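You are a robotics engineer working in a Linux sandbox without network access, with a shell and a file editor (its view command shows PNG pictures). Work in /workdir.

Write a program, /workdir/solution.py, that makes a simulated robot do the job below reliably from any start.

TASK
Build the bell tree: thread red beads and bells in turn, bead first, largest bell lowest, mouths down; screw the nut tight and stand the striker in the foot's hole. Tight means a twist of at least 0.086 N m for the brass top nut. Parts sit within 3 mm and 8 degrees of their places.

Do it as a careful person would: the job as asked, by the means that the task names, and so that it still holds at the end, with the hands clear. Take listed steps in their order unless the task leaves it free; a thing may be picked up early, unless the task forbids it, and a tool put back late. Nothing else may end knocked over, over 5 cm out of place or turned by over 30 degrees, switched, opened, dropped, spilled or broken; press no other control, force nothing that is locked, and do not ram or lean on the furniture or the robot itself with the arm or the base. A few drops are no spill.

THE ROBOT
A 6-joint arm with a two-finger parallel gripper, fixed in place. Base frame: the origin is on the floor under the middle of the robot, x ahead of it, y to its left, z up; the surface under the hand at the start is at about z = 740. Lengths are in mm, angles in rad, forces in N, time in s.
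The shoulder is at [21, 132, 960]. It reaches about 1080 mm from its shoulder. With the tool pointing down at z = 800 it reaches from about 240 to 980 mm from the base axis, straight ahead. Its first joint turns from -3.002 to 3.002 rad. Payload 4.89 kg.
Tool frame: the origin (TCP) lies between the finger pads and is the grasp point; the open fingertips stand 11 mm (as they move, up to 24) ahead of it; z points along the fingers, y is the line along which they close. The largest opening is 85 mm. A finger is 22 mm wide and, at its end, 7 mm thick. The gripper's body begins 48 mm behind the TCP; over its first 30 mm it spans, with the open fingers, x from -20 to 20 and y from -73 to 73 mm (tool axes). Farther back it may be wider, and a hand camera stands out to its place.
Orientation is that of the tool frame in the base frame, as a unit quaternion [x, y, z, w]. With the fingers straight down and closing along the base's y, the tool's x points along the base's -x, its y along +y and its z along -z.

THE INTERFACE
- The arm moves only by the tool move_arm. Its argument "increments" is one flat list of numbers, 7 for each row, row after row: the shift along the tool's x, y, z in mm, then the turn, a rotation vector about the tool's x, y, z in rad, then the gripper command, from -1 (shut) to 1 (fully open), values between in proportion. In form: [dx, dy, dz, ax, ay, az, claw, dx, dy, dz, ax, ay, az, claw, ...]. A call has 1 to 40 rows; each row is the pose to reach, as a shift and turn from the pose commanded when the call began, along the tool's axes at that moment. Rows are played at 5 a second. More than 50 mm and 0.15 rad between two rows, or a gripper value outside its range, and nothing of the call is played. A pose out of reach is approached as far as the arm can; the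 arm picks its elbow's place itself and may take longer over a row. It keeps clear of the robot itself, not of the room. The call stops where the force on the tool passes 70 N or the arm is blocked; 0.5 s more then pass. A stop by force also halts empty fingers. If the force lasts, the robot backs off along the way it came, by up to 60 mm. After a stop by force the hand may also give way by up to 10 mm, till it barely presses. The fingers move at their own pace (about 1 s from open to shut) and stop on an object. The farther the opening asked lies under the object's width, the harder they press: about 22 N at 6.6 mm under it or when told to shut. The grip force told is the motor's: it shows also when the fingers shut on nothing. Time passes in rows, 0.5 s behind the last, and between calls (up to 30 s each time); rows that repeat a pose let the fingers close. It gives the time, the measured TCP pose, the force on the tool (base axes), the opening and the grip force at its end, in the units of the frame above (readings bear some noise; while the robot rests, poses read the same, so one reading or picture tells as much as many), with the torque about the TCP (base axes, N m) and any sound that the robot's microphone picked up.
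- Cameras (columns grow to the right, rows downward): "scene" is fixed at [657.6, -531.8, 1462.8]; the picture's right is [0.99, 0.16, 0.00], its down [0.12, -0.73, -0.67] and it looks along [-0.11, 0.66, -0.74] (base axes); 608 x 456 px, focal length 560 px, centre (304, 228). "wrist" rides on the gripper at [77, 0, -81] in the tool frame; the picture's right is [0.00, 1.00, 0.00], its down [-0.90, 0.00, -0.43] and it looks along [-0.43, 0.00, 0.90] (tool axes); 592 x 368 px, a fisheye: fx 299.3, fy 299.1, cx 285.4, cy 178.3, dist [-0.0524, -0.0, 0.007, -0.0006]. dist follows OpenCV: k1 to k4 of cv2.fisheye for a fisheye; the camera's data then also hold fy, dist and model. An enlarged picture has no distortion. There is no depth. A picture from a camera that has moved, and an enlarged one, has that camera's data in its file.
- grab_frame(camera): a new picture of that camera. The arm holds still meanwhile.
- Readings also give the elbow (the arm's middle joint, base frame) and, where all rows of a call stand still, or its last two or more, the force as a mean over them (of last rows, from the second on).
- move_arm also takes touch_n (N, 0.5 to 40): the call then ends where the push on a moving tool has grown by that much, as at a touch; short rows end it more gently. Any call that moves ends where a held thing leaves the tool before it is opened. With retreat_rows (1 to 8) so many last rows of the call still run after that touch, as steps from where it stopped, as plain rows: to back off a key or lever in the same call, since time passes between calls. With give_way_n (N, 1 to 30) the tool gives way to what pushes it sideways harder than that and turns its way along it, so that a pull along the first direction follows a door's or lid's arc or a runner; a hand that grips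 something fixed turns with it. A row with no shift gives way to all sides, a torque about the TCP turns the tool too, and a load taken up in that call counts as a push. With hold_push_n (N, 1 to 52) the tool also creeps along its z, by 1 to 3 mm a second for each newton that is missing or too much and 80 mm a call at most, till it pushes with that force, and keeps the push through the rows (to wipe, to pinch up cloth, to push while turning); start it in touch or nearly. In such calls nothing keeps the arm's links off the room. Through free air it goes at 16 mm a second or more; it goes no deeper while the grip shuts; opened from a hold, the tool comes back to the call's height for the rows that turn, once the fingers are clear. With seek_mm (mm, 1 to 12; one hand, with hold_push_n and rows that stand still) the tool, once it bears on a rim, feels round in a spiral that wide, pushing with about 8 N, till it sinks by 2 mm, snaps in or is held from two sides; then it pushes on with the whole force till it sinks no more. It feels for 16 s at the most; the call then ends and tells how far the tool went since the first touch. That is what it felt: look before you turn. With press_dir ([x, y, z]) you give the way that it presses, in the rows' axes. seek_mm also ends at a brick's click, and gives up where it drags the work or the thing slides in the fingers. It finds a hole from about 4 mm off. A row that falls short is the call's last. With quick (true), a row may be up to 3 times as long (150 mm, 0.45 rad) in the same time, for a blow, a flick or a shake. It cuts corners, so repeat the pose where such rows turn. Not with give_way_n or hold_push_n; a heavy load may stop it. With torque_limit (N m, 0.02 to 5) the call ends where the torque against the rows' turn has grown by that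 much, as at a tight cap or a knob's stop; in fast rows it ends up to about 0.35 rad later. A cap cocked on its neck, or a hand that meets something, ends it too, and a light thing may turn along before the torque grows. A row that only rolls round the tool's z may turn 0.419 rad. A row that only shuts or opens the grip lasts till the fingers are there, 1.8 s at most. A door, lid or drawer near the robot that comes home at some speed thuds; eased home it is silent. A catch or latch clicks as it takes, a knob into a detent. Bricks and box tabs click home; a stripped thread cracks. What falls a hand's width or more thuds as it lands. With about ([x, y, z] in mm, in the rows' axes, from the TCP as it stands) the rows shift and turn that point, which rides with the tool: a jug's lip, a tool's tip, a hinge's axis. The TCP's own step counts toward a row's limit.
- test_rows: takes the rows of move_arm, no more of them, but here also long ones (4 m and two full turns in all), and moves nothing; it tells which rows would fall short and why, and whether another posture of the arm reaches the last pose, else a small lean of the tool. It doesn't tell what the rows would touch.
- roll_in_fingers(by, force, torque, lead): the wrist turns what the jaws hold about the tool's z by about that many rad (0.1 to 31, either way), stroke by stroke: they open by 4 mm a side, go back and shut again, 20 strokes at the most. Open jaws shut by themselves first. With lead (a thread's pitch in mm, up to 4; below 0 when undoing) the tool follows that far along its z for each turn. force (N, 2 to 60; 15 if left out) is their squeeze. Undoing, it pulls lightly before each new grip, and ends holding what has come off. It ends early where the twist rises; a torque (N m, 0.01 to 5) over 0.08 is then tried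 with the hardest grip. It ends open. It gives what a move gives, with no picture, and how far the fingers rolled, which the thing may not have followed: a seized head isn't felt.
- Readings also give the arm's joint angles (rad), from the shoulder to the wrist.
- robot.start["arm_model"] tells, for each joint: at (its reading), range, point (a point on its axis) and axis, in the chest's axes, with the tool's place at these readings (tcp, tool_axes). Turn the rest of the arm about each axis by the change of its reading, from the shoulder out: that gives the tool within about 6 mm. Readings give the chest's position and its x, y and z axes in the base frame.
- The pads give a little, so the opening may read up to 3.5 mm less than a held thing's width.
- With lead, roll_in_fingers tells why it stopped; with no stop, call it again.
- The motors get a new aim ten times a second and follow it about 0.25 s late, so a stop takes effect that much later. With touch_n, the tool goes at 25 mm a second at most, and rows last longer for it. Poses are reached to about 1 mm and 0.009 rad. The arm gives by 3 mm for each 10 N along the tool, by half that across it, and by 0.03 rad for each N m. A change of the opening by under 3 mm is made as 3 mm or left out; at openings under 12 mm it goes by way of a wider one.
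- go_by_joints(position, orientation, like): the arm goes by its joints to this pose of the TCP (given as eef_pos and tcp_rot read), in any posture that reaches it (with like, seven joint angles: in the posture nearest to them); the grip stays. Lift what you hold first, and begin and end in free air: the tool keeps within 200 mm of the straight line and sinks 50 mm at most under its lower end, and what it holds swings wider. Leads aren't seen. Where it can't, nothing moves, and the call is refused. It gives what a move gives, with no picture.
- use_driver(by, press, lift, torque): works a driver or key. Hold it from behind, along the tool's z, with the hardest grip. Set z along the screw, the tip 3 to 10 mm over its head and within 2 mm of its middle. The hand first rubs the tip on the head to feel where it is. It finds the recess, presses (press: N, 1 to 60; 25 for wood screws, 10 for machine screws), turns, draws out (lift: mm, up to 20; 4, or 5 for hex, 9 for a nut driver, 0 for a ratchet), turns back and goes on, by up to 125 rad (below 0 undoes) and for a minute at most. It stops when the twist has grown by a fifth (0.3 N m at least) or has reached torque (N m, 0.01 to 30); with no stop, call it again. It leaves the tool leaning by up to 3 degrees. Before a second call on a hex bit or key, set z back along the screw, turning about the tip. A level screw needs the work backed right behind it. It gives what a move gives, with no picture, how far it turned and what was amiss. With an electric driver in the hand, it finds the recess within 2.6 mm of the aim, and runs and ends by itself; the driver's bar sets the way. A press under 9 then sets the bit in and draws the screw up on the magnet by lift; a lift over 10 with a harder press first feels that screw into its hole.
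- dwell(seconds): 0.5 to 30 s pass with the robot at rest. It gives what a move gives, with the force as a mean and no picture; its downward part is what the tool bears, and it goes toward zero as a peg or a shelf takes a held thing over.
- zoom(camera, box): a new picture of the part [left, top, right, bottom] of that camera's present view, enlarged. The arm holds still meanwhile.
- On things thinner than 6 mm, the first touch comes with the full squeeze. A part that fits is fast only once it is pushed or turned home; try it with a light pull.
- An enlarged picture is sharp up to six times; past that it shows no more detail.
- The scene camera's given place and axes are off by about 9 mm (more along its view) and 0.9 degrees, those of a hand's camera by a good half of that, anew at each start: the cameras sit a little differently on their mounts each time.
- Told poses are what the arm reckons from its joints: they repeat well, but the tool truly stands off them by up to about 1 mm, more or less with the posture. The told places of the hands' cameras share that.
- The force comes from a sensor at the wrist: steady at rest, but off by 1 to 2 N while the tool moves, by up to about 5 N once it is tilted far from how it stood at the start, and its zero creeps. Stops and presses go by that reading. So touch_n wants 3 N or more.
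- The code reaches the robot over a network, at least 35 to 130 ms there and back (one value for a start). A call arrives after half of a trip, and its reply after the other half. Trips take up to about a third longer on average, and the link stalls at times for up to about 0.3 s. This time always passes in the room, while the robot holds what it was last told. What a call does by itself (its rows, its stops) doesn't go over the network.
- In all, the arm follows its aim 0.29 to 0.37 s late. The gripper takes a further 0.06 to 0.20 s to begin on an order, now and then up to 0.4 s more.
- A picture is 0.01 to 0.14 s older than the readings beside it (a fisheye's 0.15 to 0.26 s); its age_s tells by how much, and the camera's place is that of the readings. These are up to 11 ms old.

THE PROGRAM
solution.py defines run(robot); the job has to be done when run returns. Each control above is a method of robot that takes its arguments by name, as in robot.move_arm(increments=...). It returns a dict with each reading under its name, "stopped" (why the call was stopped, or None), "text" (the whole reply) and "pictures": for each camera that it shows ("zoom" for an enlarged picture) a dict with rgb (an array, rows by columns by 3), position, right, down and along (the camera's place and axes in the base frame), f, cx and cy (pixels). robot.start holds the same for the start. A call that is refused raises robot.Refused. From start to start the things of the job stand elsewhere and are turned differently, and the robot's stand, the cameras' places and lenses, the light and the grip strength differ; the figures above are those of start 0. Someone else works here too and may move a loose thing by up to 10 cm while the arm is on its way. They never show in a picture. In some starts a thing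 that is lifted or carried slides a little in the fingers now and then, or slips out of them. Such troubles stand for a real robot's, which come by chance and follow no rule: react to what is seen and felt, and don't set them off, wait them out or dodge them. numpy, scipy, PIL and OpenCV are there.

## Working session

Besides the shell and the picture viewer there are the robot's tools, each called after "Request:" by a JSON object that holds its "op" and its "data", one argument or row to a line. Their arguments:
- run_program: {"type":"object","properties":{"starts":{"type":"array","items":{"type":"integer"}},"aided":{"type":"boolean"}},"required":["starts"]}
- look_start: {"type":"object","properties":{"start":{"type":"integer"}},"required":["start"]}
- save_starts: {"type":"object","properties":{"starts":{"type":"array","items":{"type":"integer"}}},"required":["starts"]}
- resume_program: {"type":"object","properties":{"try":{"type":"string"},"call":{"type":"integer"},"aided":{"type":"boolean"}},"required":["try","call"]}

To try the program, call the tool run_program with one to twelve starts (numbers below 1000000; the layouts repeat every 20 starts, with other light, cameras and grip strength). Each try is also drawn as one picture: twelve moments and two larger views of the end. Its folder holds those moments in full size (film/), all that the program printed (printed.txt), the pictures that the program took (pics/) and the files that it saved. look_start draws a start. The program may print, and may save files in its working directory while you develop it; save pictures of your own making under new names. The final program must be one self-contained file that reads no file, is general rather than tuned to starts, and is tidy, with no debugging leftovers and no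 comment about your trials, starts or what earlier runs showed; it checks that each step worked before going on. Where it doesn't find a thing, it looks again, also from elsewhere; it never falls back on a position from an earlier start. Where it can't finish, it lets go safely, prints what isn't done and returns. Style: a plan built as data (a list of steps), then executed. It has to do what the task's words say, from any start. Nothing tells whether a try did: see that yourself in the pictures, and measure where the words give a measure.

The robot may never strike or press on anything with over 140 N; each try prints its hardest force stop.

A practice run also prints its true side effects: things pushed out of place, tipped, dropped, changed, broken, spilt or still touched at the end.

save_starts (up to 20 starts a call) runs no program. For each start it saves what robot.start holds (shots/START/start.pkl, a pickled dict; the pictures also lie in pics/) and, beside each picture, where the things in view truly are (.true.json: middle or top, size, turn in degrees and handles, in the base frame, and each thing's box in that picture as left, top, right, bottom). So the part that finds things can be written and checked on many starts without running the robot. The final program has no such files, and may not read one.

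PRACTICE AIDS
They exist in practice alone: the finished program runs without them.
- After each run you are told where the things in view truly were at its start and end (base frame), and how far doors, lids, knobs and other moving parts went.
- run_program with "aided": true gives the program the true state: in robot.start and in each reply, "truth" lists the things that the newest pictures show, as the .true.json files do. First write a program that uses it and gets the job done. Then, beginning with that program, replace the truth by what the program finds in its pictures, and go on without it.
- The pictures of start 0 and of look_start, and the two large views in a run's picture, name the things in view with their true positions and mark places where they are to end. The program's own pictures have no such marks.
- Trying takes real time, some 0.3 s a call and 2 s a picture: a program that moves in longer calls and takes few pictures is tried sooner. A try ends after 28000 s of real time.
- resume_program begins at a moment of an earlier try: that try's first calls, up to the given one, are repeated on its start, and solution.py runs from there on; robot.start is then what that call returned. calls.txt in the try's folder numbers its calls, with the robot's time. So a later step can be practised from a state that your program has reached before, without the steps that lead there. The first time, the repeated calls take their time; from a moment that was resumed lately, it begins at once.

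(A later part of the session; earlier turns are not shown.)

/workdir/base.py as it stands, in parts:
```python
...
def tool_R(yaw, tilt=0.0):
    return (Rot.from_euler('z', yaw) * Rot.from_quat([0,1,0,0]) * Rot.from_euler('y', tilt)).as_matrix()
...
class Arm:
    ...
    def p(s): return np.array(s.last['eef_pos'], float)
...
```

```bash
cd /workdir; cat > v1.py <<'E'
import pickle,numpy as np,cv2
rows=[]
for s in (1,5,12,19):
    L=pickle.load(open(f'runs/007_start{s}/log.pkl','rb'))
    r=[]
    for i in (0,1,2,6,9,11,12,14,15,17):
        if i>=len(L): r.append(np.zeros((200,200,3),np.uint8)); continue
        im=L[i]['zoom']['rgb']; k=200/max(im.shape[:2]); im=cv2.resize(im,None,fx=k,fy=k,interpolation=cv2.INTER_AREA)
        r.append(np.pad(im,((0,200-im.shape[0]),(0,200-im.shape[1]),(0,0))))
    rows.append(np.hstack(r))
    if s==1:
        for l in L: print(l['tag'],l['box'],l['zoom']['rgb'].shape,l['zoom']['f'],l['zoom']['cx'],l['zoom']['cy'], l['pic']['dist'])
cv2.imwrite('m.png',np.vstack(rows)[...,::-1])
E
python3 v1.py | cut -c1-100
```

```text
survey [133, 0, 436, 267] (592, 592, 3) 436.9 298.1 395.1 [-0.0524 -0.      0.007  -0.0006]
cal [214, 48, 355, 212] (592, 592, 3) 988.5 299.2 477.2 [-0.0524 -0.      0.007  -0.0006]
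cal [215, 50, 357, 215] (592, 592, 3) 986.2 293.5 467.5 [-0.0524 -0.      0.007  -0.0006]
cal [213, 48, 355, 212] (592, 592, 3) 987.7 301.3 477.3 [-0.0524 -0.      0.007  -0.0006]
cal [214, 49, 355, 214] (592, 592, 3) 984.7 299.2 470.9 [-0.0524 -0.      0.007  -0.0006]
cal [223, 46, 347, 170] (592, 592, 3) 1285.5 297.9 627.7 [-0.0524 -0.      0.007  -0.0006]
cal [220, 95, 352, 226] (592, 592, 3) 1276.6 292.9 378.3 [-0.0524 -0.      0.007  -0.0006]
cal [178, 91, 319, 294] (592, 592, 3) 785.3 407.2 250.3 [-0.0524 -0.      0.007  -0.0006]
cal [252, 91, 394, 294] (592, 592, 3) 784.0 182.3 250.2 [-0.0524 -0.      0.007  -0.0006]
cal [207, 51, 366, 328] (592, 592, 3) 564.9 293.2 267.2 [-0.0524 -0.      0.007  -0.0006]
cal [195, 180, 376, 368] (592, 592, 3) 750.7 295.5 -4.3 [-0.0524 -0.      0.007  -0.0006]
board [114, 0, 390, 243] (592, 592, 3) 479.5 383.7 434.5 [-0.0524 -0.      0.007  -0.0006]
largest chime bell [211, 106, 363, 254] (592, 592, 3) 1107.0 289.5 289.0 [-0.0524 -0.      0.007  -0
little chime bell [210, 106, 363, 254] (592, 592, 3) 1099.5 291.5 289.0 [-0.0524 -0.      0.007  -0.
red spacer bead [210, 108, 363, 256] (592, 592, 3) 1098.6 291.3 281.0 [-0.0524 -0.      0.007  -0.00
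board [109, 0, 394, 202] (592, 592, 3) 460.1 383.5 468.6 [-0.0524 -0.      0.007  -0.0006]
brass top nut [210, 106, 363, 254] (592, 592, 3) 1099.5 291.5 289.0 [-0.0524 -0.      0.007  -0.0006
wooden striker [222, 88, 354, 258] (592, 592, 3) 987.0 286.3 315.5 [-0.0524 -0.      0.007  -0.0006]
```

View /workdir/m.png

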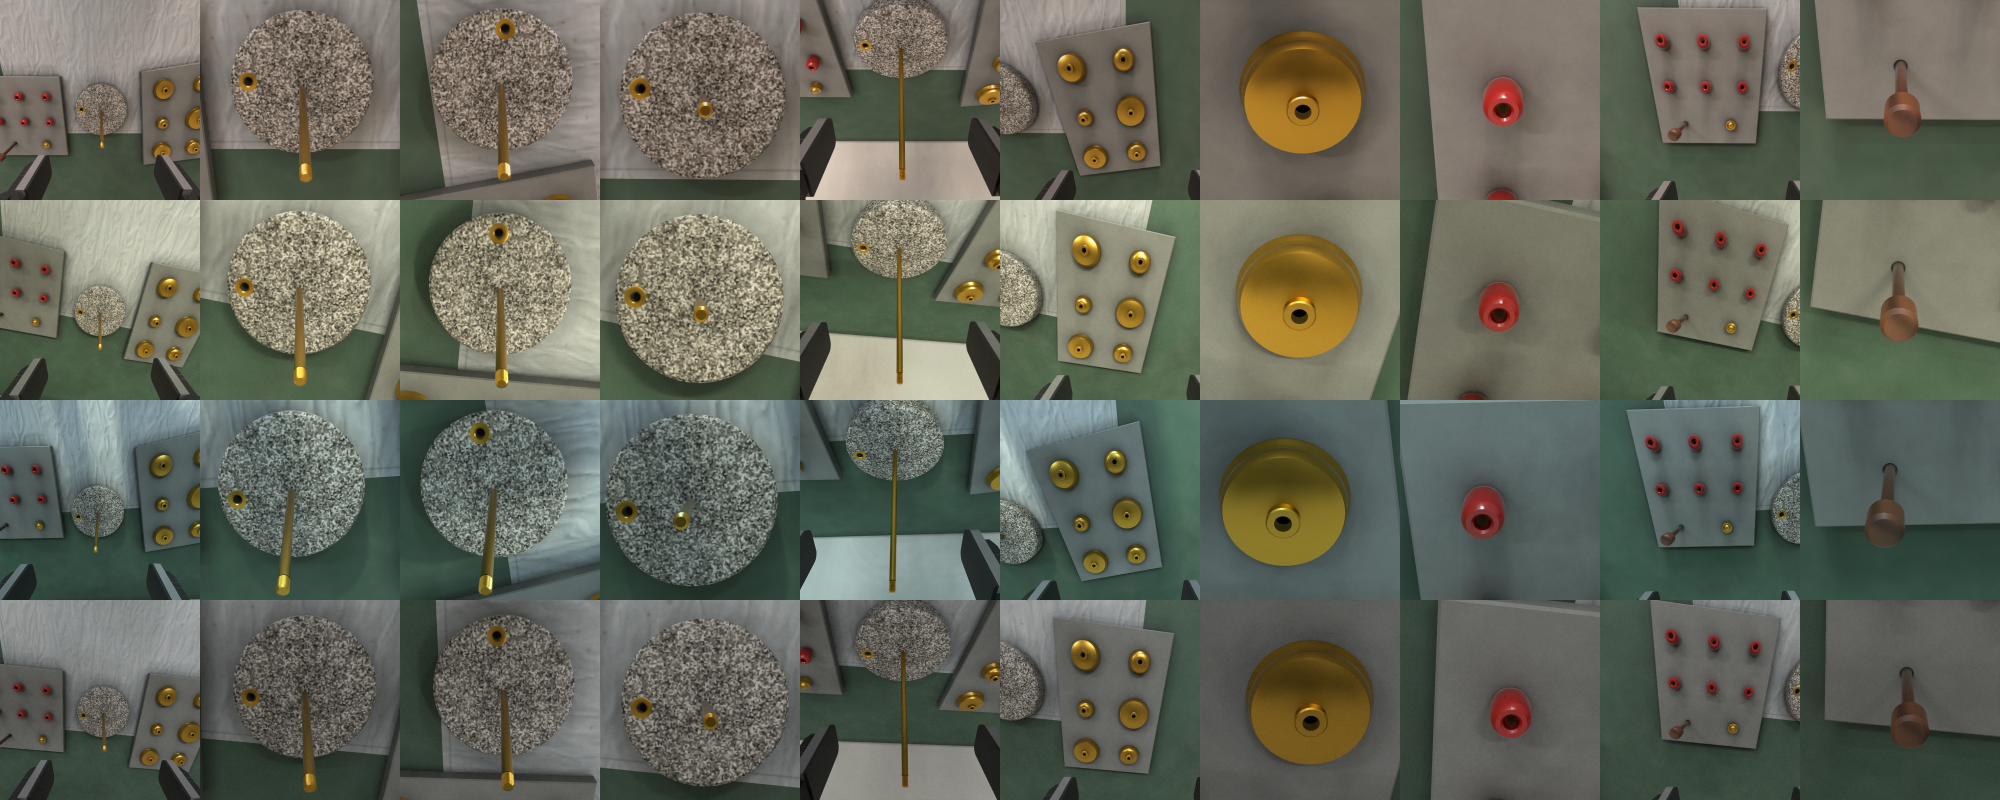

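```bash
cd /workdir
cat > cal1.py <<'E'
import pickle,numpy as np,cv2,sys,time
from scipy.spatial.transform import Rotation as Rot
from scipy.optimize import least_squares
class View:
    def __init__(s,pic,fix=np.zeros(7)):
        s.pic=pic; s.rgb=pic['rgb']
        A=np.c_[pic['right'],pic['down'],pic['along']]
        s.o=pic['position']+A@fix[:3]; s.A=A@Rot.from_rotvec(fix[3:6]).as_matrix(); s.f=pic['f']*(1+fix[6]); s.c=np.array([pic['cx'],pic['cy']])
    def px(s,P):
        q=(np.asarray(P,float)-s.o)@s.A
        return s.c+s.f*q[...,:2]/q[...,2:]
    def ray(s,uv):
        q=(np.asarray(uv,float)-s.c)/s.f
        return np.concatenate([q,np.ones_like(q[...,:1])],-1)@s.A.T
    def on(s,uv,z):
        d=s.ray(uv); return s.o+d*(z-s.o[2])/d[...,2:]
sift=cv2.SIFT_create()
def feats(pic,c,k=3.,half=72):
    v=View(pic); g=np.arange(-half,half,1/k)
    X,Y=np.meshgrid(c[0]+g,c[1]+g); uv=v.px(np.dstack([X,Y,X*0+c[2]])).astype('f4')
    o=cv2.remap(cv2.cvtColor(v.rgb,cv2.COLOR_RGB2GRAY),uv[...,0],uv[...,1],cv2.INTER_CUBIC)
    o=cv2.normalize(o,None,0,255,cv2.NORM_MINMAX)
    kp,de=sift.detectAndCompute(o,(np.hypot(X-c[0],Y-c[1])<60).astype('u1'))
    xy=(np.array([p.pt for p in kp])-0.25)/k-half+c[:2]
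    return xy,v.px(np.c_[xy,np.full(len(xy),c[2])]),de
def match(a,b):
    m=[p for p,q in cv2.BFMatcher().knnMatch(a[2],b[2],k=2) if p.distance<.8*q.distance]
    i=np.array([p.queryIdx for p in m]); j=np.array([p.trainIdx for p in m])
    H,ok=cv2.estimateAffine2D(a[0][i],b[0][j],ransacReprojThreshold=0.6); ok=ok[:,0]>0
    return a[1][i[ok]],b[1][j[ok]]
def calib(pics,M,sel,z0,free_f=False,fixz=False):
    def res(x):
        fix=np.r_[x[:6],x[7] if free_f else 0]; z=766 if fixz else x[6]
        V={k:View(pics[k],fix) for k in [0]+sel}
        return np.concatenate([((V[0].on(M[k][0],z)-V[k].on(M[k][1],z))[:,:2]).ravel()/np.sqrt(len(M[k][0]))*10 for k in sel]+[x[:3]/100,[x[7]*10,(x[6]-z0)/1000]])
    r=least_squares(res,np.r_[np.zeros(6),z0,0],x_scale=[1,1,1,.01,.01,.01,1,.01])
    fix=np.r_[r.x[:6],r.x[7] if free_f else 0]; z=766 if fixz else r.x[6]
    e=[(View(pics[0],fix).on(M[k][0],z)-View(pics[k],fix).on(M[k][1],z))[:,:2] for k in M]
    return fix,z,e
if __name__=='__main__':
  np.set_printoptions(precision=2,suppress=True,linewidth=200)
  for s in (1,5,12,19):
    L=pickle.load(open(f'runs/007_start{s}/log.pkl','rb'))
    st=[t for t in L[0]['truth'] if 'stand' in t['name']][0]['centre']; c=np.array([st[0],st[1],766.])
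    pics=[l['zoom'] for l in L if l['tag']=='cal']
    t=time.time(); F=[feats(p,c) for p in pics]; M={k:match(F[0],F[k]) for k in range(1,len(F))}
    print(s,[len(M[k][0]) for k in M],round(time.time()-t,1))
    R=L[1]['R']; A=View(pics[0]).A
    for sel,ff,fz in [(list(M),False,False),(list(M),True,False),(list(M),False,True),([1,2,4,5,8,9],False,False),([1,2,4,9],False,True)]:
        fix,z,e=calib(pics,M,sel,766,ff,fz)
        print('  tool dt',R.T@A@fix[:3],'rot mrad',fix[3:6]*1000,'f%',round(fix[6]*100,2),'z',round(z,2),'err',np.array([np.linalg.norm(x.mean(0)) for x in e]),'sd',np.mean([x.std(0) for x in e]).round(2))
E
python3 cal1.py
```

```text
1 [1956, 1952, 1862, 2346, 2254, 2175, 2139, 2035, 2208] 2.8
  tool dt [-3.26 -0.67 -4.57] rot mrad [-2.53 -3.49  2.79] f% 0.0 z 764.8 err [0.26 0.29 0.05 0.18 0.19 0.25 0.23 0.34 0.03] sd 0.05
  tool dt [-3.18 -0.67 -4.8 ] rot mrad [-2.41 -3.48  2.79] f% 0.1 z 764.8 err [0.26 0.29 0.05 0.18 0.18 0.25 0.24 0.34 0.03] sd 0.05
  tool dt [-4.97 -0.64 -5.75] rot mrad [ 2.64 -3.61  2.85] f% 0.0 z 766 err [0.23 0.31 0.05 0.27 0.35 0.22 0.32 0.51 0.05] sd 0.08
  tool dt [-3.37 -0.85 -4.58] rot mrad [-2.16 -2.81  1.98] f% 0.0 z 764.83 err [0.28 0.27 0.09 0.16 0.14 0.29 0.24 0.36 0.02] sd 0.05
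  tool dt [-3.27 -1.92 -5.79] rot mrad [-2.47  1.12 -0.21] f% 0.0 z 766 err [0.27 0.27 0.09 0.05 0.54 0.42 0.28 0.82 0.01] sd 0.05
5 [2062, 2058, 1980, 2370, 2241, 2181, 2155, 1985, 2241] 2.8
  tool dt [-1.7   0.63 -1.51] rot mrad [1.39 2.27 4.76] f% 0.0 z 764.05 err [0.09 0.12 0.07 0.25 0.07 0.1  0.09 0.06 0.11] sd 0.06
  tool dt [-1.22  0.61 -2.96] rot mrad [2.12 2.31 4.76] f% 0.6 z 764.05 err [0.09 0.13 0.07 0.24 0.06 0.06 0.04 0.06 0.09] sd 0.06
  tool dt [-4.46  0.65 -3.42] rot mrad [9.78 2.18 4.71] f% 0.0 z 766 err [0.13 0.08 0.11 0.56 0.37 0.05 0.09 0.67 0.08] sd 0.11
  tool dt [-1.46  0.73 -1.54] rot mrad [0.67 1.98 5.07] f% 0.0 z 763.98 err [0.09 0.1  0.13 0.23 0.1  0.14 0.12 0.07 0.07] sd 0.06
  tool dt [-1.38  2.17 -3.6 ] rot mrad [ 0.4  -3.49  8.9 ] f% 0.0 z 766 err [0.09 0.09 0.13 0.06 0.89 0.35 0.32 1.19 0.01] sd 0.07
12 [1939, 1943, 1854, 2330, 2122, 2221, 2235, 2174, 2238] 2.6
  tool dt [-1.16  8.18  5.17] rot mrad [-2.7  -4.06  3.94] f% 0.0 z 764.57 err [0.4  0.43 0.02 0.14 0.28 0.6  0.39 0.2  0.1 ] sd 0.05
  tool dt [-1.73  8.18  6.79] rot mrad [-3.5  -4.07  3.94] f% -0.69 z 764.57 err [0.4  0.43 0.02 0.18 0.24 0.59 0.4  0.18 0.06] sd 0.05
  tool dt [-3.13  8.18  3.7 ] rot mrad [ 3.45 -4.14  4.02] f% 0.0 z 766 err [0.4  0.43 0.05 0.42 0.12 0.61 0.35 0.68 0.13] sd 0.06
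  tool dt [-1.01  8.46  5.3 ] rot mrad [-3.28 -5.22  5.2 ] f% 0.0 z 764.53 err [0.41 0.41 0.04 0.15 0.26 0.69 0.31 0.18 0.05] sd 0.05
  tool dt [-1.17  7.56  3.9 ] rot mrad [-2.74 -1.76  2.89] f% 0.0 z 766 err [0.41 0.41 0.05 0.08 0.33 0.55 0.46 1.03 0.02] sd 0.05
19 [1997, 1979, 1864, 2258, 2234, 2177, 2142, 2126, 2168] 2.7
  tool dt [-2.06 -3.39 -1.44] rot mrad [ 5.   -0.66 -0.06] f% 0.0 z 765.44 err [0.09 0.2  0.12 0.22 0.2  0.17 0.15 0.15 0.04] sd 0.08
  tool dt [-2.02 -3.39 -1.57] rot mrad [ 5.07 -0.66 -0.06] f% 0.06 z 765.44 err [0.09 0.2  0.12 0.22 0.2  0.17 0.14 0.15 0.04] sd 0.08
  tool dt [-2.84 -3.38 -1.99] rot mrad [ 7.39 -0.7  -0.04] f% 0.0 z 766 err [0.1  0.19 0.14 0.15 0.29 0.21 0.14 0.13 0.04] sd 0.1
  tool dt [-2.34 -3.27 -1.49] rot mrad [ 5.67 -1.12  0.41] f% 0.0 z 765.53 err [0.13 0.14 0.23 0.19 0.19 0.18 0.17 0.16 0.02] sd 0.09
  tool dt [-2.27 -2.52 -2.04] rot mrad [ 5.51 -3.93  2.26] f% 0.0 z 766 err [0.13 0.13 0.24 0.14 0.4  0.19 0.29 0.27 0.03] sd 0.09
```

```bash
cd /workdir; cat > col1.py <<'E'
import pickle,json,numpy as np,cv2
def white(rgb):
    p=cv2.GaussianBlur(rgb,(0,0),1.5)[::2,::2].reshape(-1,3).astype(float)
    p=p[(p.max(1)<245)&(p.mean(1)>np.median(p.mean(1)))]
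    c=np.log((p[:,[0,2]]+1)/(p[:,[1]]+1))
    c=c[(c.sum(1)>-0.33)&(np.abs(c).max(1)<.4)]
    m=np.median(c,0)
    for r in (.15,.1,.1): m=np.median(c[np.linalg.norm(c-m,axis=1)<r],0)
    return np.exp([-m[0],0,-m[1]])
def hsv(rgb,g):
    h=cv2.cvtColor((rgb*g/255).astype('f4'),cv2.COLOR_RGB2HSV); h[...,0]=(h[...,0]+180)%360-180; return h
if __name__=='__main__':
  out=[]
  for s in range(20):
    d=pickle.load(open(f'shots/{s}/start.pkl','rb'))
    line=f'{s:2d}'
    for c in ('scene','wrist'):
        rgb=d['pictures'][c]['rgb']; g=white(rgb); H=hsv(rgb,g)
        T=json.load(open(f'shots/{s}/pics/000_{c}.true.json'))['things']
        line+=f' | {c[0]} g {g[0]:.2f} {g[2]:.2f}'
        for key in ('chime','spacer','striker'):
            px=[H[t['box'][1]:t['box'][3],t['box'][0]:t['box'][2]].reshape(-1,3) for t in T if key in t['name'] and 'box' in t]
            if not px: line+=' '*22; continue
            px=np.vstack(px); px=px[(px[:,1]>.3)&(px[:,0]<75)&(px[:,0]>-40)&(px[:,2]>.1)]
            if len(px)<5: line+=' '*22; continue
            line+=f' {key[:2]} h{np.percentile(px[:,0],5):3.0f}{np.median(px[:,0]):3.0f}{np.percentile(px[:,0],95):3.0f} s{np.median(px[:,1]):.2f} v{np.median(px[:,2])*10:.0f}'
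    print(line)
E
python3 col1.py
```

```text
 0 | s g 1.02 1.04 ch h 37 39 42 s0.73 v5 sp h  0  3  6 s0.65 v4 st h 18 21 25 s0.45 v3 | w g 0.99 1.05 ch h 38 40 44 s0.71 v6 sp h  1  3  8 s0.55 v5                      
 1 | s g 0.96 1.10 ch h 38 40 41 s0.72 v7 sp h  1  4  8 s0.63 v6 st h 19 21 27 s0.43 v4 | w g 0.95 1.04 ch h 37 39 43 s0.64 v6 sp h  1  3  6 s0.60 v6 st h 18 20 32 s0.45 v4
 2 | s g 1.00 1.03 ch h 36 39 41 s0.73 v5 sp h  0  3  6 s0.63 v5 st h 18 21 28 s0.44 v3 | w g 1.00 1.02 ch h 38 40 43 s0.70 v6 sp h  1  3  8 s0.57 v5 st h 23 25 28 s0.35 v2
 3 | s g 0.99 1.08 ch h 37 40 44 s0.71 v4 sp h -2  2  6 s0.67 v4 st h 18 21 32 s0.47 v3 | w g 0.99 1.10 ch h 38 40 42 s0.71 v6 sp h -2  3  6 s0.53 v5 st h 19 24 33 s0.41 v4
 4 | s g 0.97 1.05 ch h 37 39 43 s0.71 v5 sp h -0  2  5 s0.66 v4 st h 17 21 26 s0.45 v3 | w g 0.94 1.10 ch h 38 41 42 s0.71 v6 sp h  0  3  6 s0.58 v5 st h 19 24 33 s0.42 v3
 5 | s g 0.99 1.10 ch h 37 40 44 s0.70 v4 sp h -1  3  8 s0.68 v4 st h 19 24 34 s0.51 v2 | w g 1.00 1.12 ch h 37 40 45 s0.67 v7 sp h -0  3  7 s0.62 v6                      
 6 | s g 1.00 1.01 ch h 37 39 42 s0.73 v5 sp h  1  3  7 s0.63 v3 st h 17 21 25 s0.42 v3 | w g 1.03 1.03 ch h 37 39 43 s0.64 v6 sp h -0  2  6 s0.58 v5 st h 17 21 31 s0.41 v4
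 7 | s g 1.00 1.06 ch h 37 39 44 s0.72 v5 sp h  2  4  8 s0.62 v4 st h 17 20 25 s0.40 v4 | w g 0.95 1.11 ch h 37 39 42 s0.73 v5 sp h -1  2  6 s0.56 v4                      
 8 | s g 1.00 1.11 ch h 38 40 42 s0.73 v5 sp h -1  2  7 s0.67 v3 st h 20 24 34 s0.50 v2 | w g 0.99 1.12 ch h 38 40 43 s0.71 v5 sp h  0  2  9 s0.65 v4 st h 17 21 28 s0.41 v3
 9 | s g 0.99 1.05 ch h 37 40 43 s0.72 v5 sp h  1  4  8 s0.63 v4 st h 18 23 29 s0.44 v3 | w g 0.98 1.07 ch h 36 39 42 s0.71 v6 sp h  1  3  7 s0.63 v5 st h 18 23 36 s0.45 v3
10 | s g 1.00 1.07 ch h 37 39 42 s0.73 v4 sp h  0  2  5 s0.69 v5 st h 19 21 25 s0.47 v3 | w g 1.04 1.06 ch h 37 40 42 s0.73 v4 sp h -1  1  6 s0.63 v4 st h 16 19 25 s0.41 v3
11 | s g 0.99 1.07 ch h 36 39 42 s0.70 v6 sp h  0  2  4 s0.64 v6 st h 18 20 28 s0.47 v4 | w g 1.00 1.07 ch h 38 41 44 s0.70 v5 sp h -1  2  9 s0.66 v5 st h 16 19 24 s0.43 v3
12 | s g 0.96 1.15 ch h 37 40 43 s0.72 v4 sp h -2  2  5 s0.66 v4 st h 18 22 31 s0.48 v2 | w g 1.17 0.96 ch h 38 40 44 s0.65 v6 sp h  1  2  6 s0.62 v5 st h 19 24 36 s0.43 v3
13 | s g 0.95 1.10 ch h 37 39 43 s0.71 v5 sp h -1  2  5 s0.65 v5 st h 18 21 25 s0.46 v3 | w g 1.02 1.04 ch h 38 41 44 s0.67 v6 sp h  0  3  8 s0.49 v5                      
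14 | s g 1.00 1.02 ch h 36 39 43 s0.71 v6 sp h  0  3  7 s0.60 v3 st h 16 21 27 s0.40 v3 | w g 1.02 1.06 ch h 38 40 43 s0.67 v6 sp h -0  1  5 s0.62 v5 st h 16 19 29 s0.42 v4
15 | s g 0.96 1.05 ch h 36 39 42 s0.72 v5 sp h  1  3  7 s0.65 v5 st h 17 20 24 s0.46 v4 | w g 1.03 1.03 ch h 37 40 42 s0.72 v5 sp h  1  3  6 s0.56 v5 st h 18 21 32 s0.37 v4
16 | s g 1.00 1.02 ch h 36 39 43 s0.68 v5 sp h -1  2  5 s0.64 v4 st h 17 21 33 s0.47 v3 | w g 1.00 1.01 ch h 38 40 44 s0.62 v7 sp h  0  2  6 s0.60 v7 st h 19 22 32 s0.41 v5
17 | s g 0.95 1.14 ch h 37 40 43 s0.74 v4 sp h -2  2  5 s0.66 v3 st h 19 23 42 s0.47 v2 | w g 0.98 1.09 ch h 36 39 42 s0.70 v5 sp h  1  2  5 s0.58 v4 st h 18 20 28 s0.42 v3
18 | s g 0.96 1.08 ch h 37 40 42 s0.73 v5 sp h  0  3  7 s0.65 v6 st h 17 19 25 s0.47 v4 | w g 0.95 1.08 ch h 38 41 44 s0.71 v7 sp h  1  5 11 s0.60 v7 st h 20 25 40 s0.50 v4
19 | s g 1.07 0.99 ch h 38 39 42 s0.75 v4 sp h  0  2  5 s0.65 v4 st h 18 20 28 s0.45 v2 | w g 1.02 1.01 ch h 37 39 42 s0.72 v6 sp h -0  2  8 s0.58 v5 st h 17 24 37 s0.42 v3
```

```bash
cd /workdir; mkdir -p src; cat > src/a_head.py <<'E'
"""Build the bell tree: thread beads and bells, screw on the nut, stand the striker in the foot.

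Lengths are in mm, angles in rad, forces in N; places are in the robot's base frame.
"""
from dataclasses import dataclass, field

import cv2
import numpy as np
from scipy.optimize import least_squares
from scipy.spatial.transform import Rotation

UP = np.array([0.0, 0.0, 1.0])

# ---------------------------------------------------------------- the kit

TABLE_Z = 740.0     # a first guess; the height is measured at the stand
BOARD_HEIGHT = 18.0
FOOT_RADIUS, FOOT_HEIGHT = 66.0, 26.0
ROD_RADIUS, ROD_LENGTH = 3.0, 171.0
HOLE_OFFSET = 50.0  # from the rod to the striker's hole


@dataclass(frozen=True)
class Kind:
    """A turned part. Its profile lists (radius, height) from its lower end up."""
    name: str
    colour: str
    profile: tuple
    grip_width: float

    @property
    def radius(self):
        return max(r for r, _ in self.profile)

    @property
    def height(self):
        return max(z for _, z in self.profile)


def bell(name, diameter):
    r = diameter / 2
    return Kind(name + " bell", "brass", ((r, 0), (r, 1), (r - 2.2, 9), (r - 4.2, 14), (6.7, 19.5), (6.2, 20)), diameter - 1)


BEAD = Kind("bead", "red", ((6.5, 0), (8.1, 1.7), (9, 5), (9, 15), (8.1, 18.3), (6.5, 20)), 18)
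BELLS = [bell("largest", 58), bell("large", 52.8), bell("broad", 47.6),
         bell("narrow", 42.4), bell("little", 37.2), bell("smallest", 32)]
NUT = Kind("nut", "brass", ((9.5, 0), (9.5, 11), (6.1, 14.5), (3.5, 17), (0.1, 18)), 19)
STRIKER = Kind("striker", "wood", ((3.5, 0), (9, 77), (9, 92), (7, 96)), 18)
ROD_TIP = Kind("rod tip", "brass", ((3, -10), (3, -1.1), (1.9, 0)), 6)
HOLE_RING = Kind("hole", "brass", ((8.2, 0), (8.2, 0.3)), 16)
KINDS = [BEAD, *BELLS, NUT, STRIKER]


@dataclass
class Part:
    """A part as seen: the middle of its lower end, its axis, and how well its outline fitted."""
    kind: Kind
    base: np.ndarray
    axis: np.ndarray = field(default_factory=UP.copy)
    misfit: float = 0.0

    @property
    def middle(self):
        return self.base + self.axis * self.kind.height / 2

    def surface(self, count=48):
        side = unit(np.cross(self.axis, [1, 0, 0] if abs(self.axis[0]) < 0.9 else [0, 1, 0]))
        turn = np.linspace(0, 2 * np.pi, count, endpoint=False)[:, None]
        ring = np.cos(turn) * side + np.sin(turn) * np.cross(self.axis, side)
        return np.vstack([self.base + z * self.axis + r * ring for r, z in self.kind.profile])


def unit(v):
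    return np.asarray(v, float) / np.linalg.norm(v)


def heading(yaw):
    return np.array([np.cos(yaw), np.sin(yaw), 0.0])


def level(point, z):
    return np.array([point[0], point[1], z], float)


def gap(a, b):
    """Horizontal distance."""
    return float(np.hypot(a[0] - b[0], a[1] - b[1]))


def circle(centre, radius, count=16):
    return np.array([centre + radius * heading(a) for a in np.linspace(0, 2 * np.pi, count, endpoint=False)])

E
cat > src/b_vision.py <<'E'

# ---------------------------------------------------------------- pictures

COLOURS = {"red": (-25, 12, 0.36), "wood": (10, 31, 0.2), "brass": (30, 62, 0.42)}  # hue from, to; least saturation
DIRECTIONS = circle(np.zeros(3), 1.0, 48)[:, :2]


def white_balance(rgb):
    """Channel gains that turn the picture's bright, nearly grey surfaces grey."""
    pixels = cv2.GaussianBlur(rgb, (0, 0), 1.5)[::2, ::2].reshape(-1, 3) + 1.0
    pixels = pixels[(pixels.max(1) < 245) & (pixels.mean(1) >= np.median(pixels.mean(1)))]
    tints = np.log(pixels[:, [0, 2]] / pixels[:, [1]])
    tints = tints[(tints.sum(1) > -0.33) & (np.abs(tints).max(1) < 0.4)]
    if len(tints) < 100:
        return np.ones(3)
    tint = np.median(tints, 0)
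    for reach in (0.15, 0.1, 0.1):
        near = tints[np.linalg.norm(tints - tint, axis=1) < reach]
        tint = np.median(near, 0) if len(near) else tint
    return np.exp([-tint[0], 0, -tint[1]])


class View:
    """A picture with its camera. The mount error is a shift and a turn along the camera's axes."""

    def __init__(self, picture, gains=(1, 1, 1), mount_error=np.zeros(6)):
        self.picture, self.gains = picture, gains
        axes = np.column_stack([picture["right"], picture["down"], picture["along"]])
        self.origin = picture["position"] + axes @ mount_error[:3]
        self.axes = axes @ Rotation.from_rotvec(mount_error[3:]).as_matrix()
        self.focal = picture["f"]
        self.centre = np.array([picture["cx"], picture["cy"]])
        self.size = np.array(picture["rgb"].shape[1::-1])
        self.hsv = None

    def pixel(self, points):
        local = (np.asarray(points, float) - self.origin) @ self.axes
        if self.picture.get("model") == "fisheye":
            off = np.linalg.norm(local[..., :2], axis=-1, keepdims=True) + 1e-9
            angle = np.arctan2(off, local[..., 2:])
            bent = angle * np.polyval([*self.picture["dist"][::-1], 1], angle ** 2)
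            return self.centre + self.focal * local[..., :2] * bent / off
        return self.centre + self.focal * local[..., :2] / np.maximum(local[..., 2:], 1e-6)

    def point(self, pixels, z):
        """Where the rays of pixels in an undistorted picture meet the height z."""
        slope = (np.asarray(pixels, float) - self.centre) / self.focal
        ray = np.concatenate([slope, np.ones_like(slope[..., :1])], -1) @ self.axes.T
        return self.origin + ray * (z - self.origin[2]) / np.minimum(ray[..., 2:], -1e-6)

    def scale(self, point):
        """Pixels per mm at a point."""
        return self.focal / max((point - self.origin) @ self.axes[:, 2], 1.0)

    def shows(self, points):
        pixels = self.pixel(points)
        return bool(np.all((pixels > 0) & (pixels < self.size - 1)))

    def sample(self, image, points):
        """The image's values at a two-dimensional array of points."""
        return cv2.remap(image, self.pixel(points).astype(np.float32), None, cv2.INTER_LINEAR)

    def mask(self, colour):
        if self.hsv is None:
            smooth = cv2.GaussianBlur(self.picture["rgb"].astype(np.float32), (0, 0), 0.8)
            self.hsv = cv2.cvtColor(smooth * np.float32(self.gains) / 255, cv2.COLOR_RGB2HSV)
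        low, high, saturation = COLOURS[colour]
        hue = (self.hsv[..., 0] + 180) % 360 - 180
        return ((hue > low) & (hue < high) & (self.hsv[..., 1] > saturation) & (self.hsv[..., 2] > 0.05)).astype(np.uint8)

    def share(self, colour, points):
        """The share of the points at which the picture has this colour."""
        return float(self.sample(self.mask(colour).astype(np.float32), np.array([points])).mean())


class Outline:
    """How far a blob reaches in each direction of its picture, leaving out sides that are cut off."""

    def __init__(self, view, blob, cut):
        self.view = view
        contours = cv2.findContours(blob.astype(np.uint8), cv2.RETR_EXTERNAL, cv2.CHAIN_APPROX_NONE)[0]
        edge = max(contours, key=len)[:, 0]
        self.middle = cv2.minEnclosingCircle(edge)[0]
        reach = edge @ DIRECTIONS.T
        at_cut = cut[edge[:, 1], edge[:, 0]] | np.any((edge < 2) | (edge > view.size - 3), axis=1)
        free = ~at_cut[reach.argmax(0)]
        self.directions, self.reach = DIRECTIONS[free], reach.max(0)[free] + 0.5
        self.edge = edge

    def errors(self, part):
        """By how many mm the part would reach beyond the blob."""
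        reach = (self.view.pixel(part.surface()) @ self.directions.T).max(0)
        return (reach - self.reach) / self.view.scale(part.middle)


def disc(radius):
    return cv2.getStructuringElement(cv2.MORPH_ELLIPSE, (2 * max(int(radius), 1) + 1,) * 2)


def filled(mask, scale):
    """The mask without specks, and with its bores and highlights filled in."""
    mask = cv2.morphologyEx(mask, cv2.MORPH_OPEN, disc(0.3 * scale))
    mask = cv2.morphologyEx(mask, cv2.MORPH_CLOSE, disc(0.8 * scale))
    contours = cv2.findContours(mask, cv2.RETR_EXTERNAL, cv2.CHAIN_APPROX_SIMPLE)[0]
    return cv2.drawContours(np.zeros_like(mask), contours, -1, 1, cv2.FILLED)


def outlines(view, colour, scale, least_radius=5.5):
    """The outlines of the round blobs of a colour; blobs that run together are split."""
    mask = filled(view.mask(colour), scale)
    labels = cv2.connectedComponents(mask)[1]
    depth = cv2.distanceTransform(mask, cv2.DIST_L2, 5)
    rows, columns = np.indices(mask.shape)
    cores = []
    while depth.max() > least_radius * scale and len(cores) < 40:
        row, column = np.unravel_index(depth.argmax(), depth.shape)
        beyond = np.hypot(rows - row, columns - column) - depth[row, column]
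        cores.append((labels[row, column], beyond, depth[row, column]))
        depth[(beyond < 0.6 * depth + 1) & (labels == labels[row, column])] = 0
    found = []
    for label, beyond, radius in cores:
        whole = labels == label
        blob = whole.copy() if colour == "wood" else whole & (beyond < 1.1 * radius)
        for other_label, other, _ in cores:
            if other_label == label and other is not beyond:
                blob &= beyond < other
        found.append(Outline(view, blob, cv2.dilate((whole & ~blob).astype(np.uint8), disc(2)) > 0))
    return [outline for outline in found if len(outline.reach) >= 20]


def fit(guess, seen, shifts=np.eye(3), turns=()):
    """Shift the part along the given directions, and turn it about the given axes, onto its outlines."""
    shifts, turns = np.reshape(shifts, (-1, 3)), np.reshape(turns, (-1, 3))

    def posed(x):
        axis = Rotation.from_rotvec(x[len(shifts):] @ turns / 10).apply(guess.axis)
        return Part(guess.kind, guess.middle + x[:len(shifts)] @ shifts - axis * guess.kind.height / 2, axis)

    def errors(x):
        part = posed(x)
        return np.concatenate([outline.errors(part) for outline in seen])

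    x = least_squares(errors, np.zeros(len(shifts) + len(turns)), method="lm", max_nfev=60).x
    result = least_squares(errors, x, loss="cauchy", f_scale=0.4, max_nfev=20)
    part = posed(result.x)
    part.misfit = float(np.abs(result.fun).mean())
    return part


def find_rod(view, foot_z, around, reach):
    """The place on the foot where a thin upright brass line stands, or None."""
    steps = np.arange(-reach, reach, 2.5)
    places = np.dstack([*np.meshgrid(around[0] + steps, around[1] + steps), np.full((len(steps),) * 2, foot_z)])
    brass = cv2.GaussianBlur(view.mask("brass").astype(np.float32), (0, 0), 0.8)
    aside = np.cross(places - view.origin, UP)
    aside *= 11 / (np.linalg.norm(aside, axis=2, keepdims=True) + 1e-6)
    score = 0
    heights = np.linspace(3, ROD_LENGTH - 3, 24)
    for height in heights:
        line = places + height * UP
        flanks = (view.sample(brass, line + aside) + view.sample(brass, line - aside)) / 2
        score = score + (view.sample(brass, line) - flanks) / len(heights)
    grey = cv2.cvtColor(view.picture["rgb"], cv2.COLOR_RGB2GRAY).astype(np.float32) + 5
    speckle = cv2.blur(np.abs(grey / cv2.GaussianBlur(grey, (0, 0), 2) - 1), (3, 3))
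    speckled = (view.sample(speckle, places) > 0.04).astype(np.float32)
    kernel = disc(FOOT_RADIUS / 2.5).astype(np.float32)
    score *= cv2.filter2D(speckled, -1, kernel / kernel.sum())
    best = np.unravel_index(score.argmax(), score.shape)
    return places[best] if score[best] > 0.15 else None


def rod_tip_outline(view, foot):
    """The outline of the rod's free end, or None."""
    tip = foot + ROD_LENGTH * UP
    scale = view.scale(tip)
    count, labels = cv2.connectedComponents(filled(view.mask("brass"), scale))
    along = unit(view.pixel(tip) - view.pixel(tip - 10 * UP))
    rows, columns = np.indices(labels.shape)
    offset = np.dstack([columns, rows]) - view.pixel(tip)
    lane = (np.abs(offset @ [along[1], -along[0]]) < 10 * scale) & (np.abs(offset @ along) < 14 * scale)
    shaft = labels[lane & (offset @ along < -8 * scale)]
    if not shaft.any():
        return None
    whole = labels == np.bincount(shaft[shaft > 0], minlength=count).argmax()
    blob = whole & lane
    blob &= offset @ along > (offset @ along)[blob].max() - 6 * scale
    outline = Outline(view, blob, cv2.dilate((whole & ~lane).astype(np.uint8), disc(2)) > 0)
    ahead = outline.directions @ along > -0.01
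    outline.directions, outline.reach = outline.directions[ahead], outline.reach[ahead]
    return outline if len(outline.reach) >= 20 else None


def speckles(view, foot, reach=FOOT_RADIUS - 5, resolution=2.5):
    """Places and descriptors of the speckles in the plane of the foot's top."""
    steps = np.arange(-reach - 10, reach + 10, 1 / resolution)
    x, y = np.meshgrid(steps, steps)
    grey = cv2.cvtColor(view.picture["rgb"], cv2.COLOR_RGB2GRAY)
    plan = cv2.normalize(view.sample(grey, foot + np.dstack([x, y, 0 * x])), None, 0, 255, cv2.NORM_MINMAX)
    points, descriptors = cv2.SIFT_create(1500).detectAndCompute(plan, (np.hypot(x, y) < reach).astype(np.uint8))
    places = [[*((np.array(point.pt) - 0.25) / resolution + steps[0]), 0] for point in points]
    return foot + np.reshape(places, (-1, 3)), descriptors


def match_speckles(first, second):
    """The places of the speckles that both sets have in common, or None."""
    if min(len(first[0]), len(second[0])) < 30:
        return None
    pairs = [(a.queryIdx, a.trainIdx) for a, b in cv2.BFMatcher().knnMatch(first[1], second[1], k=2)
             if a.distance < 0.8 * b.distance]
    if len(pairs) < 30:
        return None
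    a, b = first[0][[i for i, _ in pairs]], second[0][[j for _, j in pairs]]
    agree = cv2.estimateAffine2D(a[:, :2].copy(), b[:, :2].copy(), ransacReprojThreshold=0.6)[1][:, 0] > 0
    return (a[agree], b[agree]) if agree.sum() >= 30 else None


def calibrate(pictures, gains, foot):
    """The hand camera's mount error, the foot's height and the rod's tip, from several pictures of the stand.

    Also gives the largest disagreement between the pictures in mm; None if the stand isn't seen.
    """
    views = [View(picture, gains) for picture in pictures]
    marks = [speckles(view, foot) for view in views]
    matches = [match_speckles(marks[0], other) for other in marks[1:]]
    if any(match is None for match in matches):
        return None
    pixels = [(views[0].pixel(a[::len(a) // 30]), view.pixel(b[::len(b) // 30]))
              for view, (a, b) in zip(views[1:], matches)]

    def errors(x):
        fixed = [View(picture, gains, x[:6]) for picture in pictures]
        apart = [(fixed[0].point(a, x[6]) - view.point(b, x[6]))[:, :2] for view, (a, b) in zip(fixed[1:], pixels)]
        shifts = np.array([np.zeros(2)] + [d.mean(0) for d in apart])
        return np.concatenate([(shifts - shifts.mean(0)).ravel(), *[(d - d.mean(0)).ravel() * 0.4 for d in apart], x[:3] / 50])

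    x = least_squares(errors, [0, 0, 0, 0, 0, 0, foot[2]], x_scale=[1, 1, 1, 0.01, 0.01, 0.01, 1]).x
    return x[:6], x[6], float(np.abs(errors(x)[:2 * len(views)]).max())

E
cat > t1.py <<'E'
import pickle,json,time
exec(open('src/a_head.py').read()+open('src/b_vision.py').read())
np.set_printoptions(precision=2,suppress=True,linewidth=200)
for s in range(20):
    d=pickle.load(open(f'shots/{s}/start.pkl','rb')); p=d['pictures']['scene']
    st=[t for t in json.load(open(f'shots/{s}/pics/000_scene.true.json'))['things'] if 'stand' in t['name']][0]['centre']
    t=time.time(); r=find_rod(View(p,white_balance(p['rgb'])),766,[300,0],950)
    print(s,None if r is None else (r-st)[:2],round(time.time()-t,1),end='; ')
print()
for s in (1,5,12,19):
    L=pickle.load(open(f'runs/007_start{s}/log.pkl','rb'))
    st=[t for t in L[0]['truth'] if 'stand' in t['name']][0]['centre']
    g=white_balance(L[0]['pic']['rgb'])
    c=find_rod(View(L[0]['zoom'],g),766,st,150)
    pics=[l['zoom'] for l in L if l['tag']=='cal']
    t=time.time(); m,z,e=calibrate(pics,g,c); print(s,g,c-st,L[1]['R'].T@View(pics[0]).axes@m[:3],m[3:]*1000,round(z,2),round(e,2),round(time.time()-t,1))
    V=[View(p,g,m) for p in pics]
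    c=find_rod(V[0],z,st,20)
    O=[rod_tip_outline(v,c) for v in V]; print('  ',[o is not None for o in O]); O=[o for i,o in enumerate(O) if o is not None and i!=5]
    tip=fit(Part(ROD_TIP,c+171*UP),O); print('   tip',tip.base-[st[0],st[1],937],round(tip.misfit,2), 'len',round(tip.base[2]-z,2))
    print('   each',np.array([fit(tip,[o],np.eye(3)[:2]).base-tip.base for o in O])[:,:2].T.round(1).tolist())
E
python3 t1.py
```

```text
0 [6. 3.] 3.3; 1 [ -6.  -25.5] 3.3; 2 [13.5  9.5] 3.2; 3 [ 9. 12.] 3.1; 4 [ 9. -3.] 3.0; 5 [12.5 -9. ] 3.2; 6 [-9. -3.] 3.1; 7 [5. 4.] 3.3; 8 [ -3.5 -11.5] 3.2; 9 [17.  1.] 3.3; 10 [4.5 5.5] 3.2; 11 [ 1. 11.] 3.4; 12 [-17.5 -37. ] 3.4; 13 [ 2.5 10. ] 3.3; 14 [26.5 -7. ] 3.2; 15 [-7.5  6.5] 3.1; 16 [14.5 -9. ] 3.2; 17 [-4.  10.5] 3.4; 18 [ 6.  -7.5] 4.0; 19 [8.5 0.5] 3.8; 
1 [0.93 1.   1.08] [ -5.    2.5 -72. ] [-2.91 -0.38 -4.56] [-3.43 -4.61  5.46] 764.66 0.23 1.8
   [True, True, True, True, True, False, True, True, True, False]
   tip [ 0.51  0.07 -1.49] 0.28 len 170.85
   each [[-0.2, -0.7, 0.2, 0.1, 0.2, 0.2, 0.1, -2.5], [0.3, -0.1, -0.5, -0.6, 0.1, 0.1, 0.1, -0.2]]
5 [0.99 1.   1.15] [  0.   -2.5 -72. ] [-1.64  0.47 -1.47] [1.23 2.85 3.97] 764.0 0.2 1.6
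   [True, True, True, True, True, False, True, True, True, False]
   tip [-0.65 -1.06 -2.32] 0.18 len 170.68
   each [[-0.1, -0.0, 0.2, 0.2, -0.2, 0.3, -0.1, -1.0], [-0.1, -0.2, 0.1, -0.1, 0.1, 0.1, 0.4, -1.6]]
12 [1.14 1.   1.01] [  0.   -7.5 -72. ] [-2.08  8.11  5.29] [-0.8  -3.99  4.07] 765.05 0.35 1.4
   [True, True, True, True, True, False, True, True, True, False]
   tip [-0.61  0.16 -1.05] 0.17 len 170.9
   each [[0.3, -0.2, -0.2, 0.0, 0.3, -0.3, 0.1, -1.5], [0.1, 0.1, -0.0, -0.2, -0.1, -0.0, 0.3, 0.2]]
19 [1.01 1.   1.04] [ -2.5   2.5 -72. ] [-1.18 -3.65 -1.37] [ 2.73  0.29 -1.23] 765.06 0.14 1.4
   [True, True, True, True, True, False, True, True, True, False]
   tip [ 0.78  0.08 -0.96] 0.18 len 170.98
   each [[-0.1, -0.3, 0.1, -0.1, 0.4, 0.2, -0.0, -2.8], [-0.0, -0.0, -0.0, -0.3, 0.2, 0.1, 0.1, -0.3]]
```

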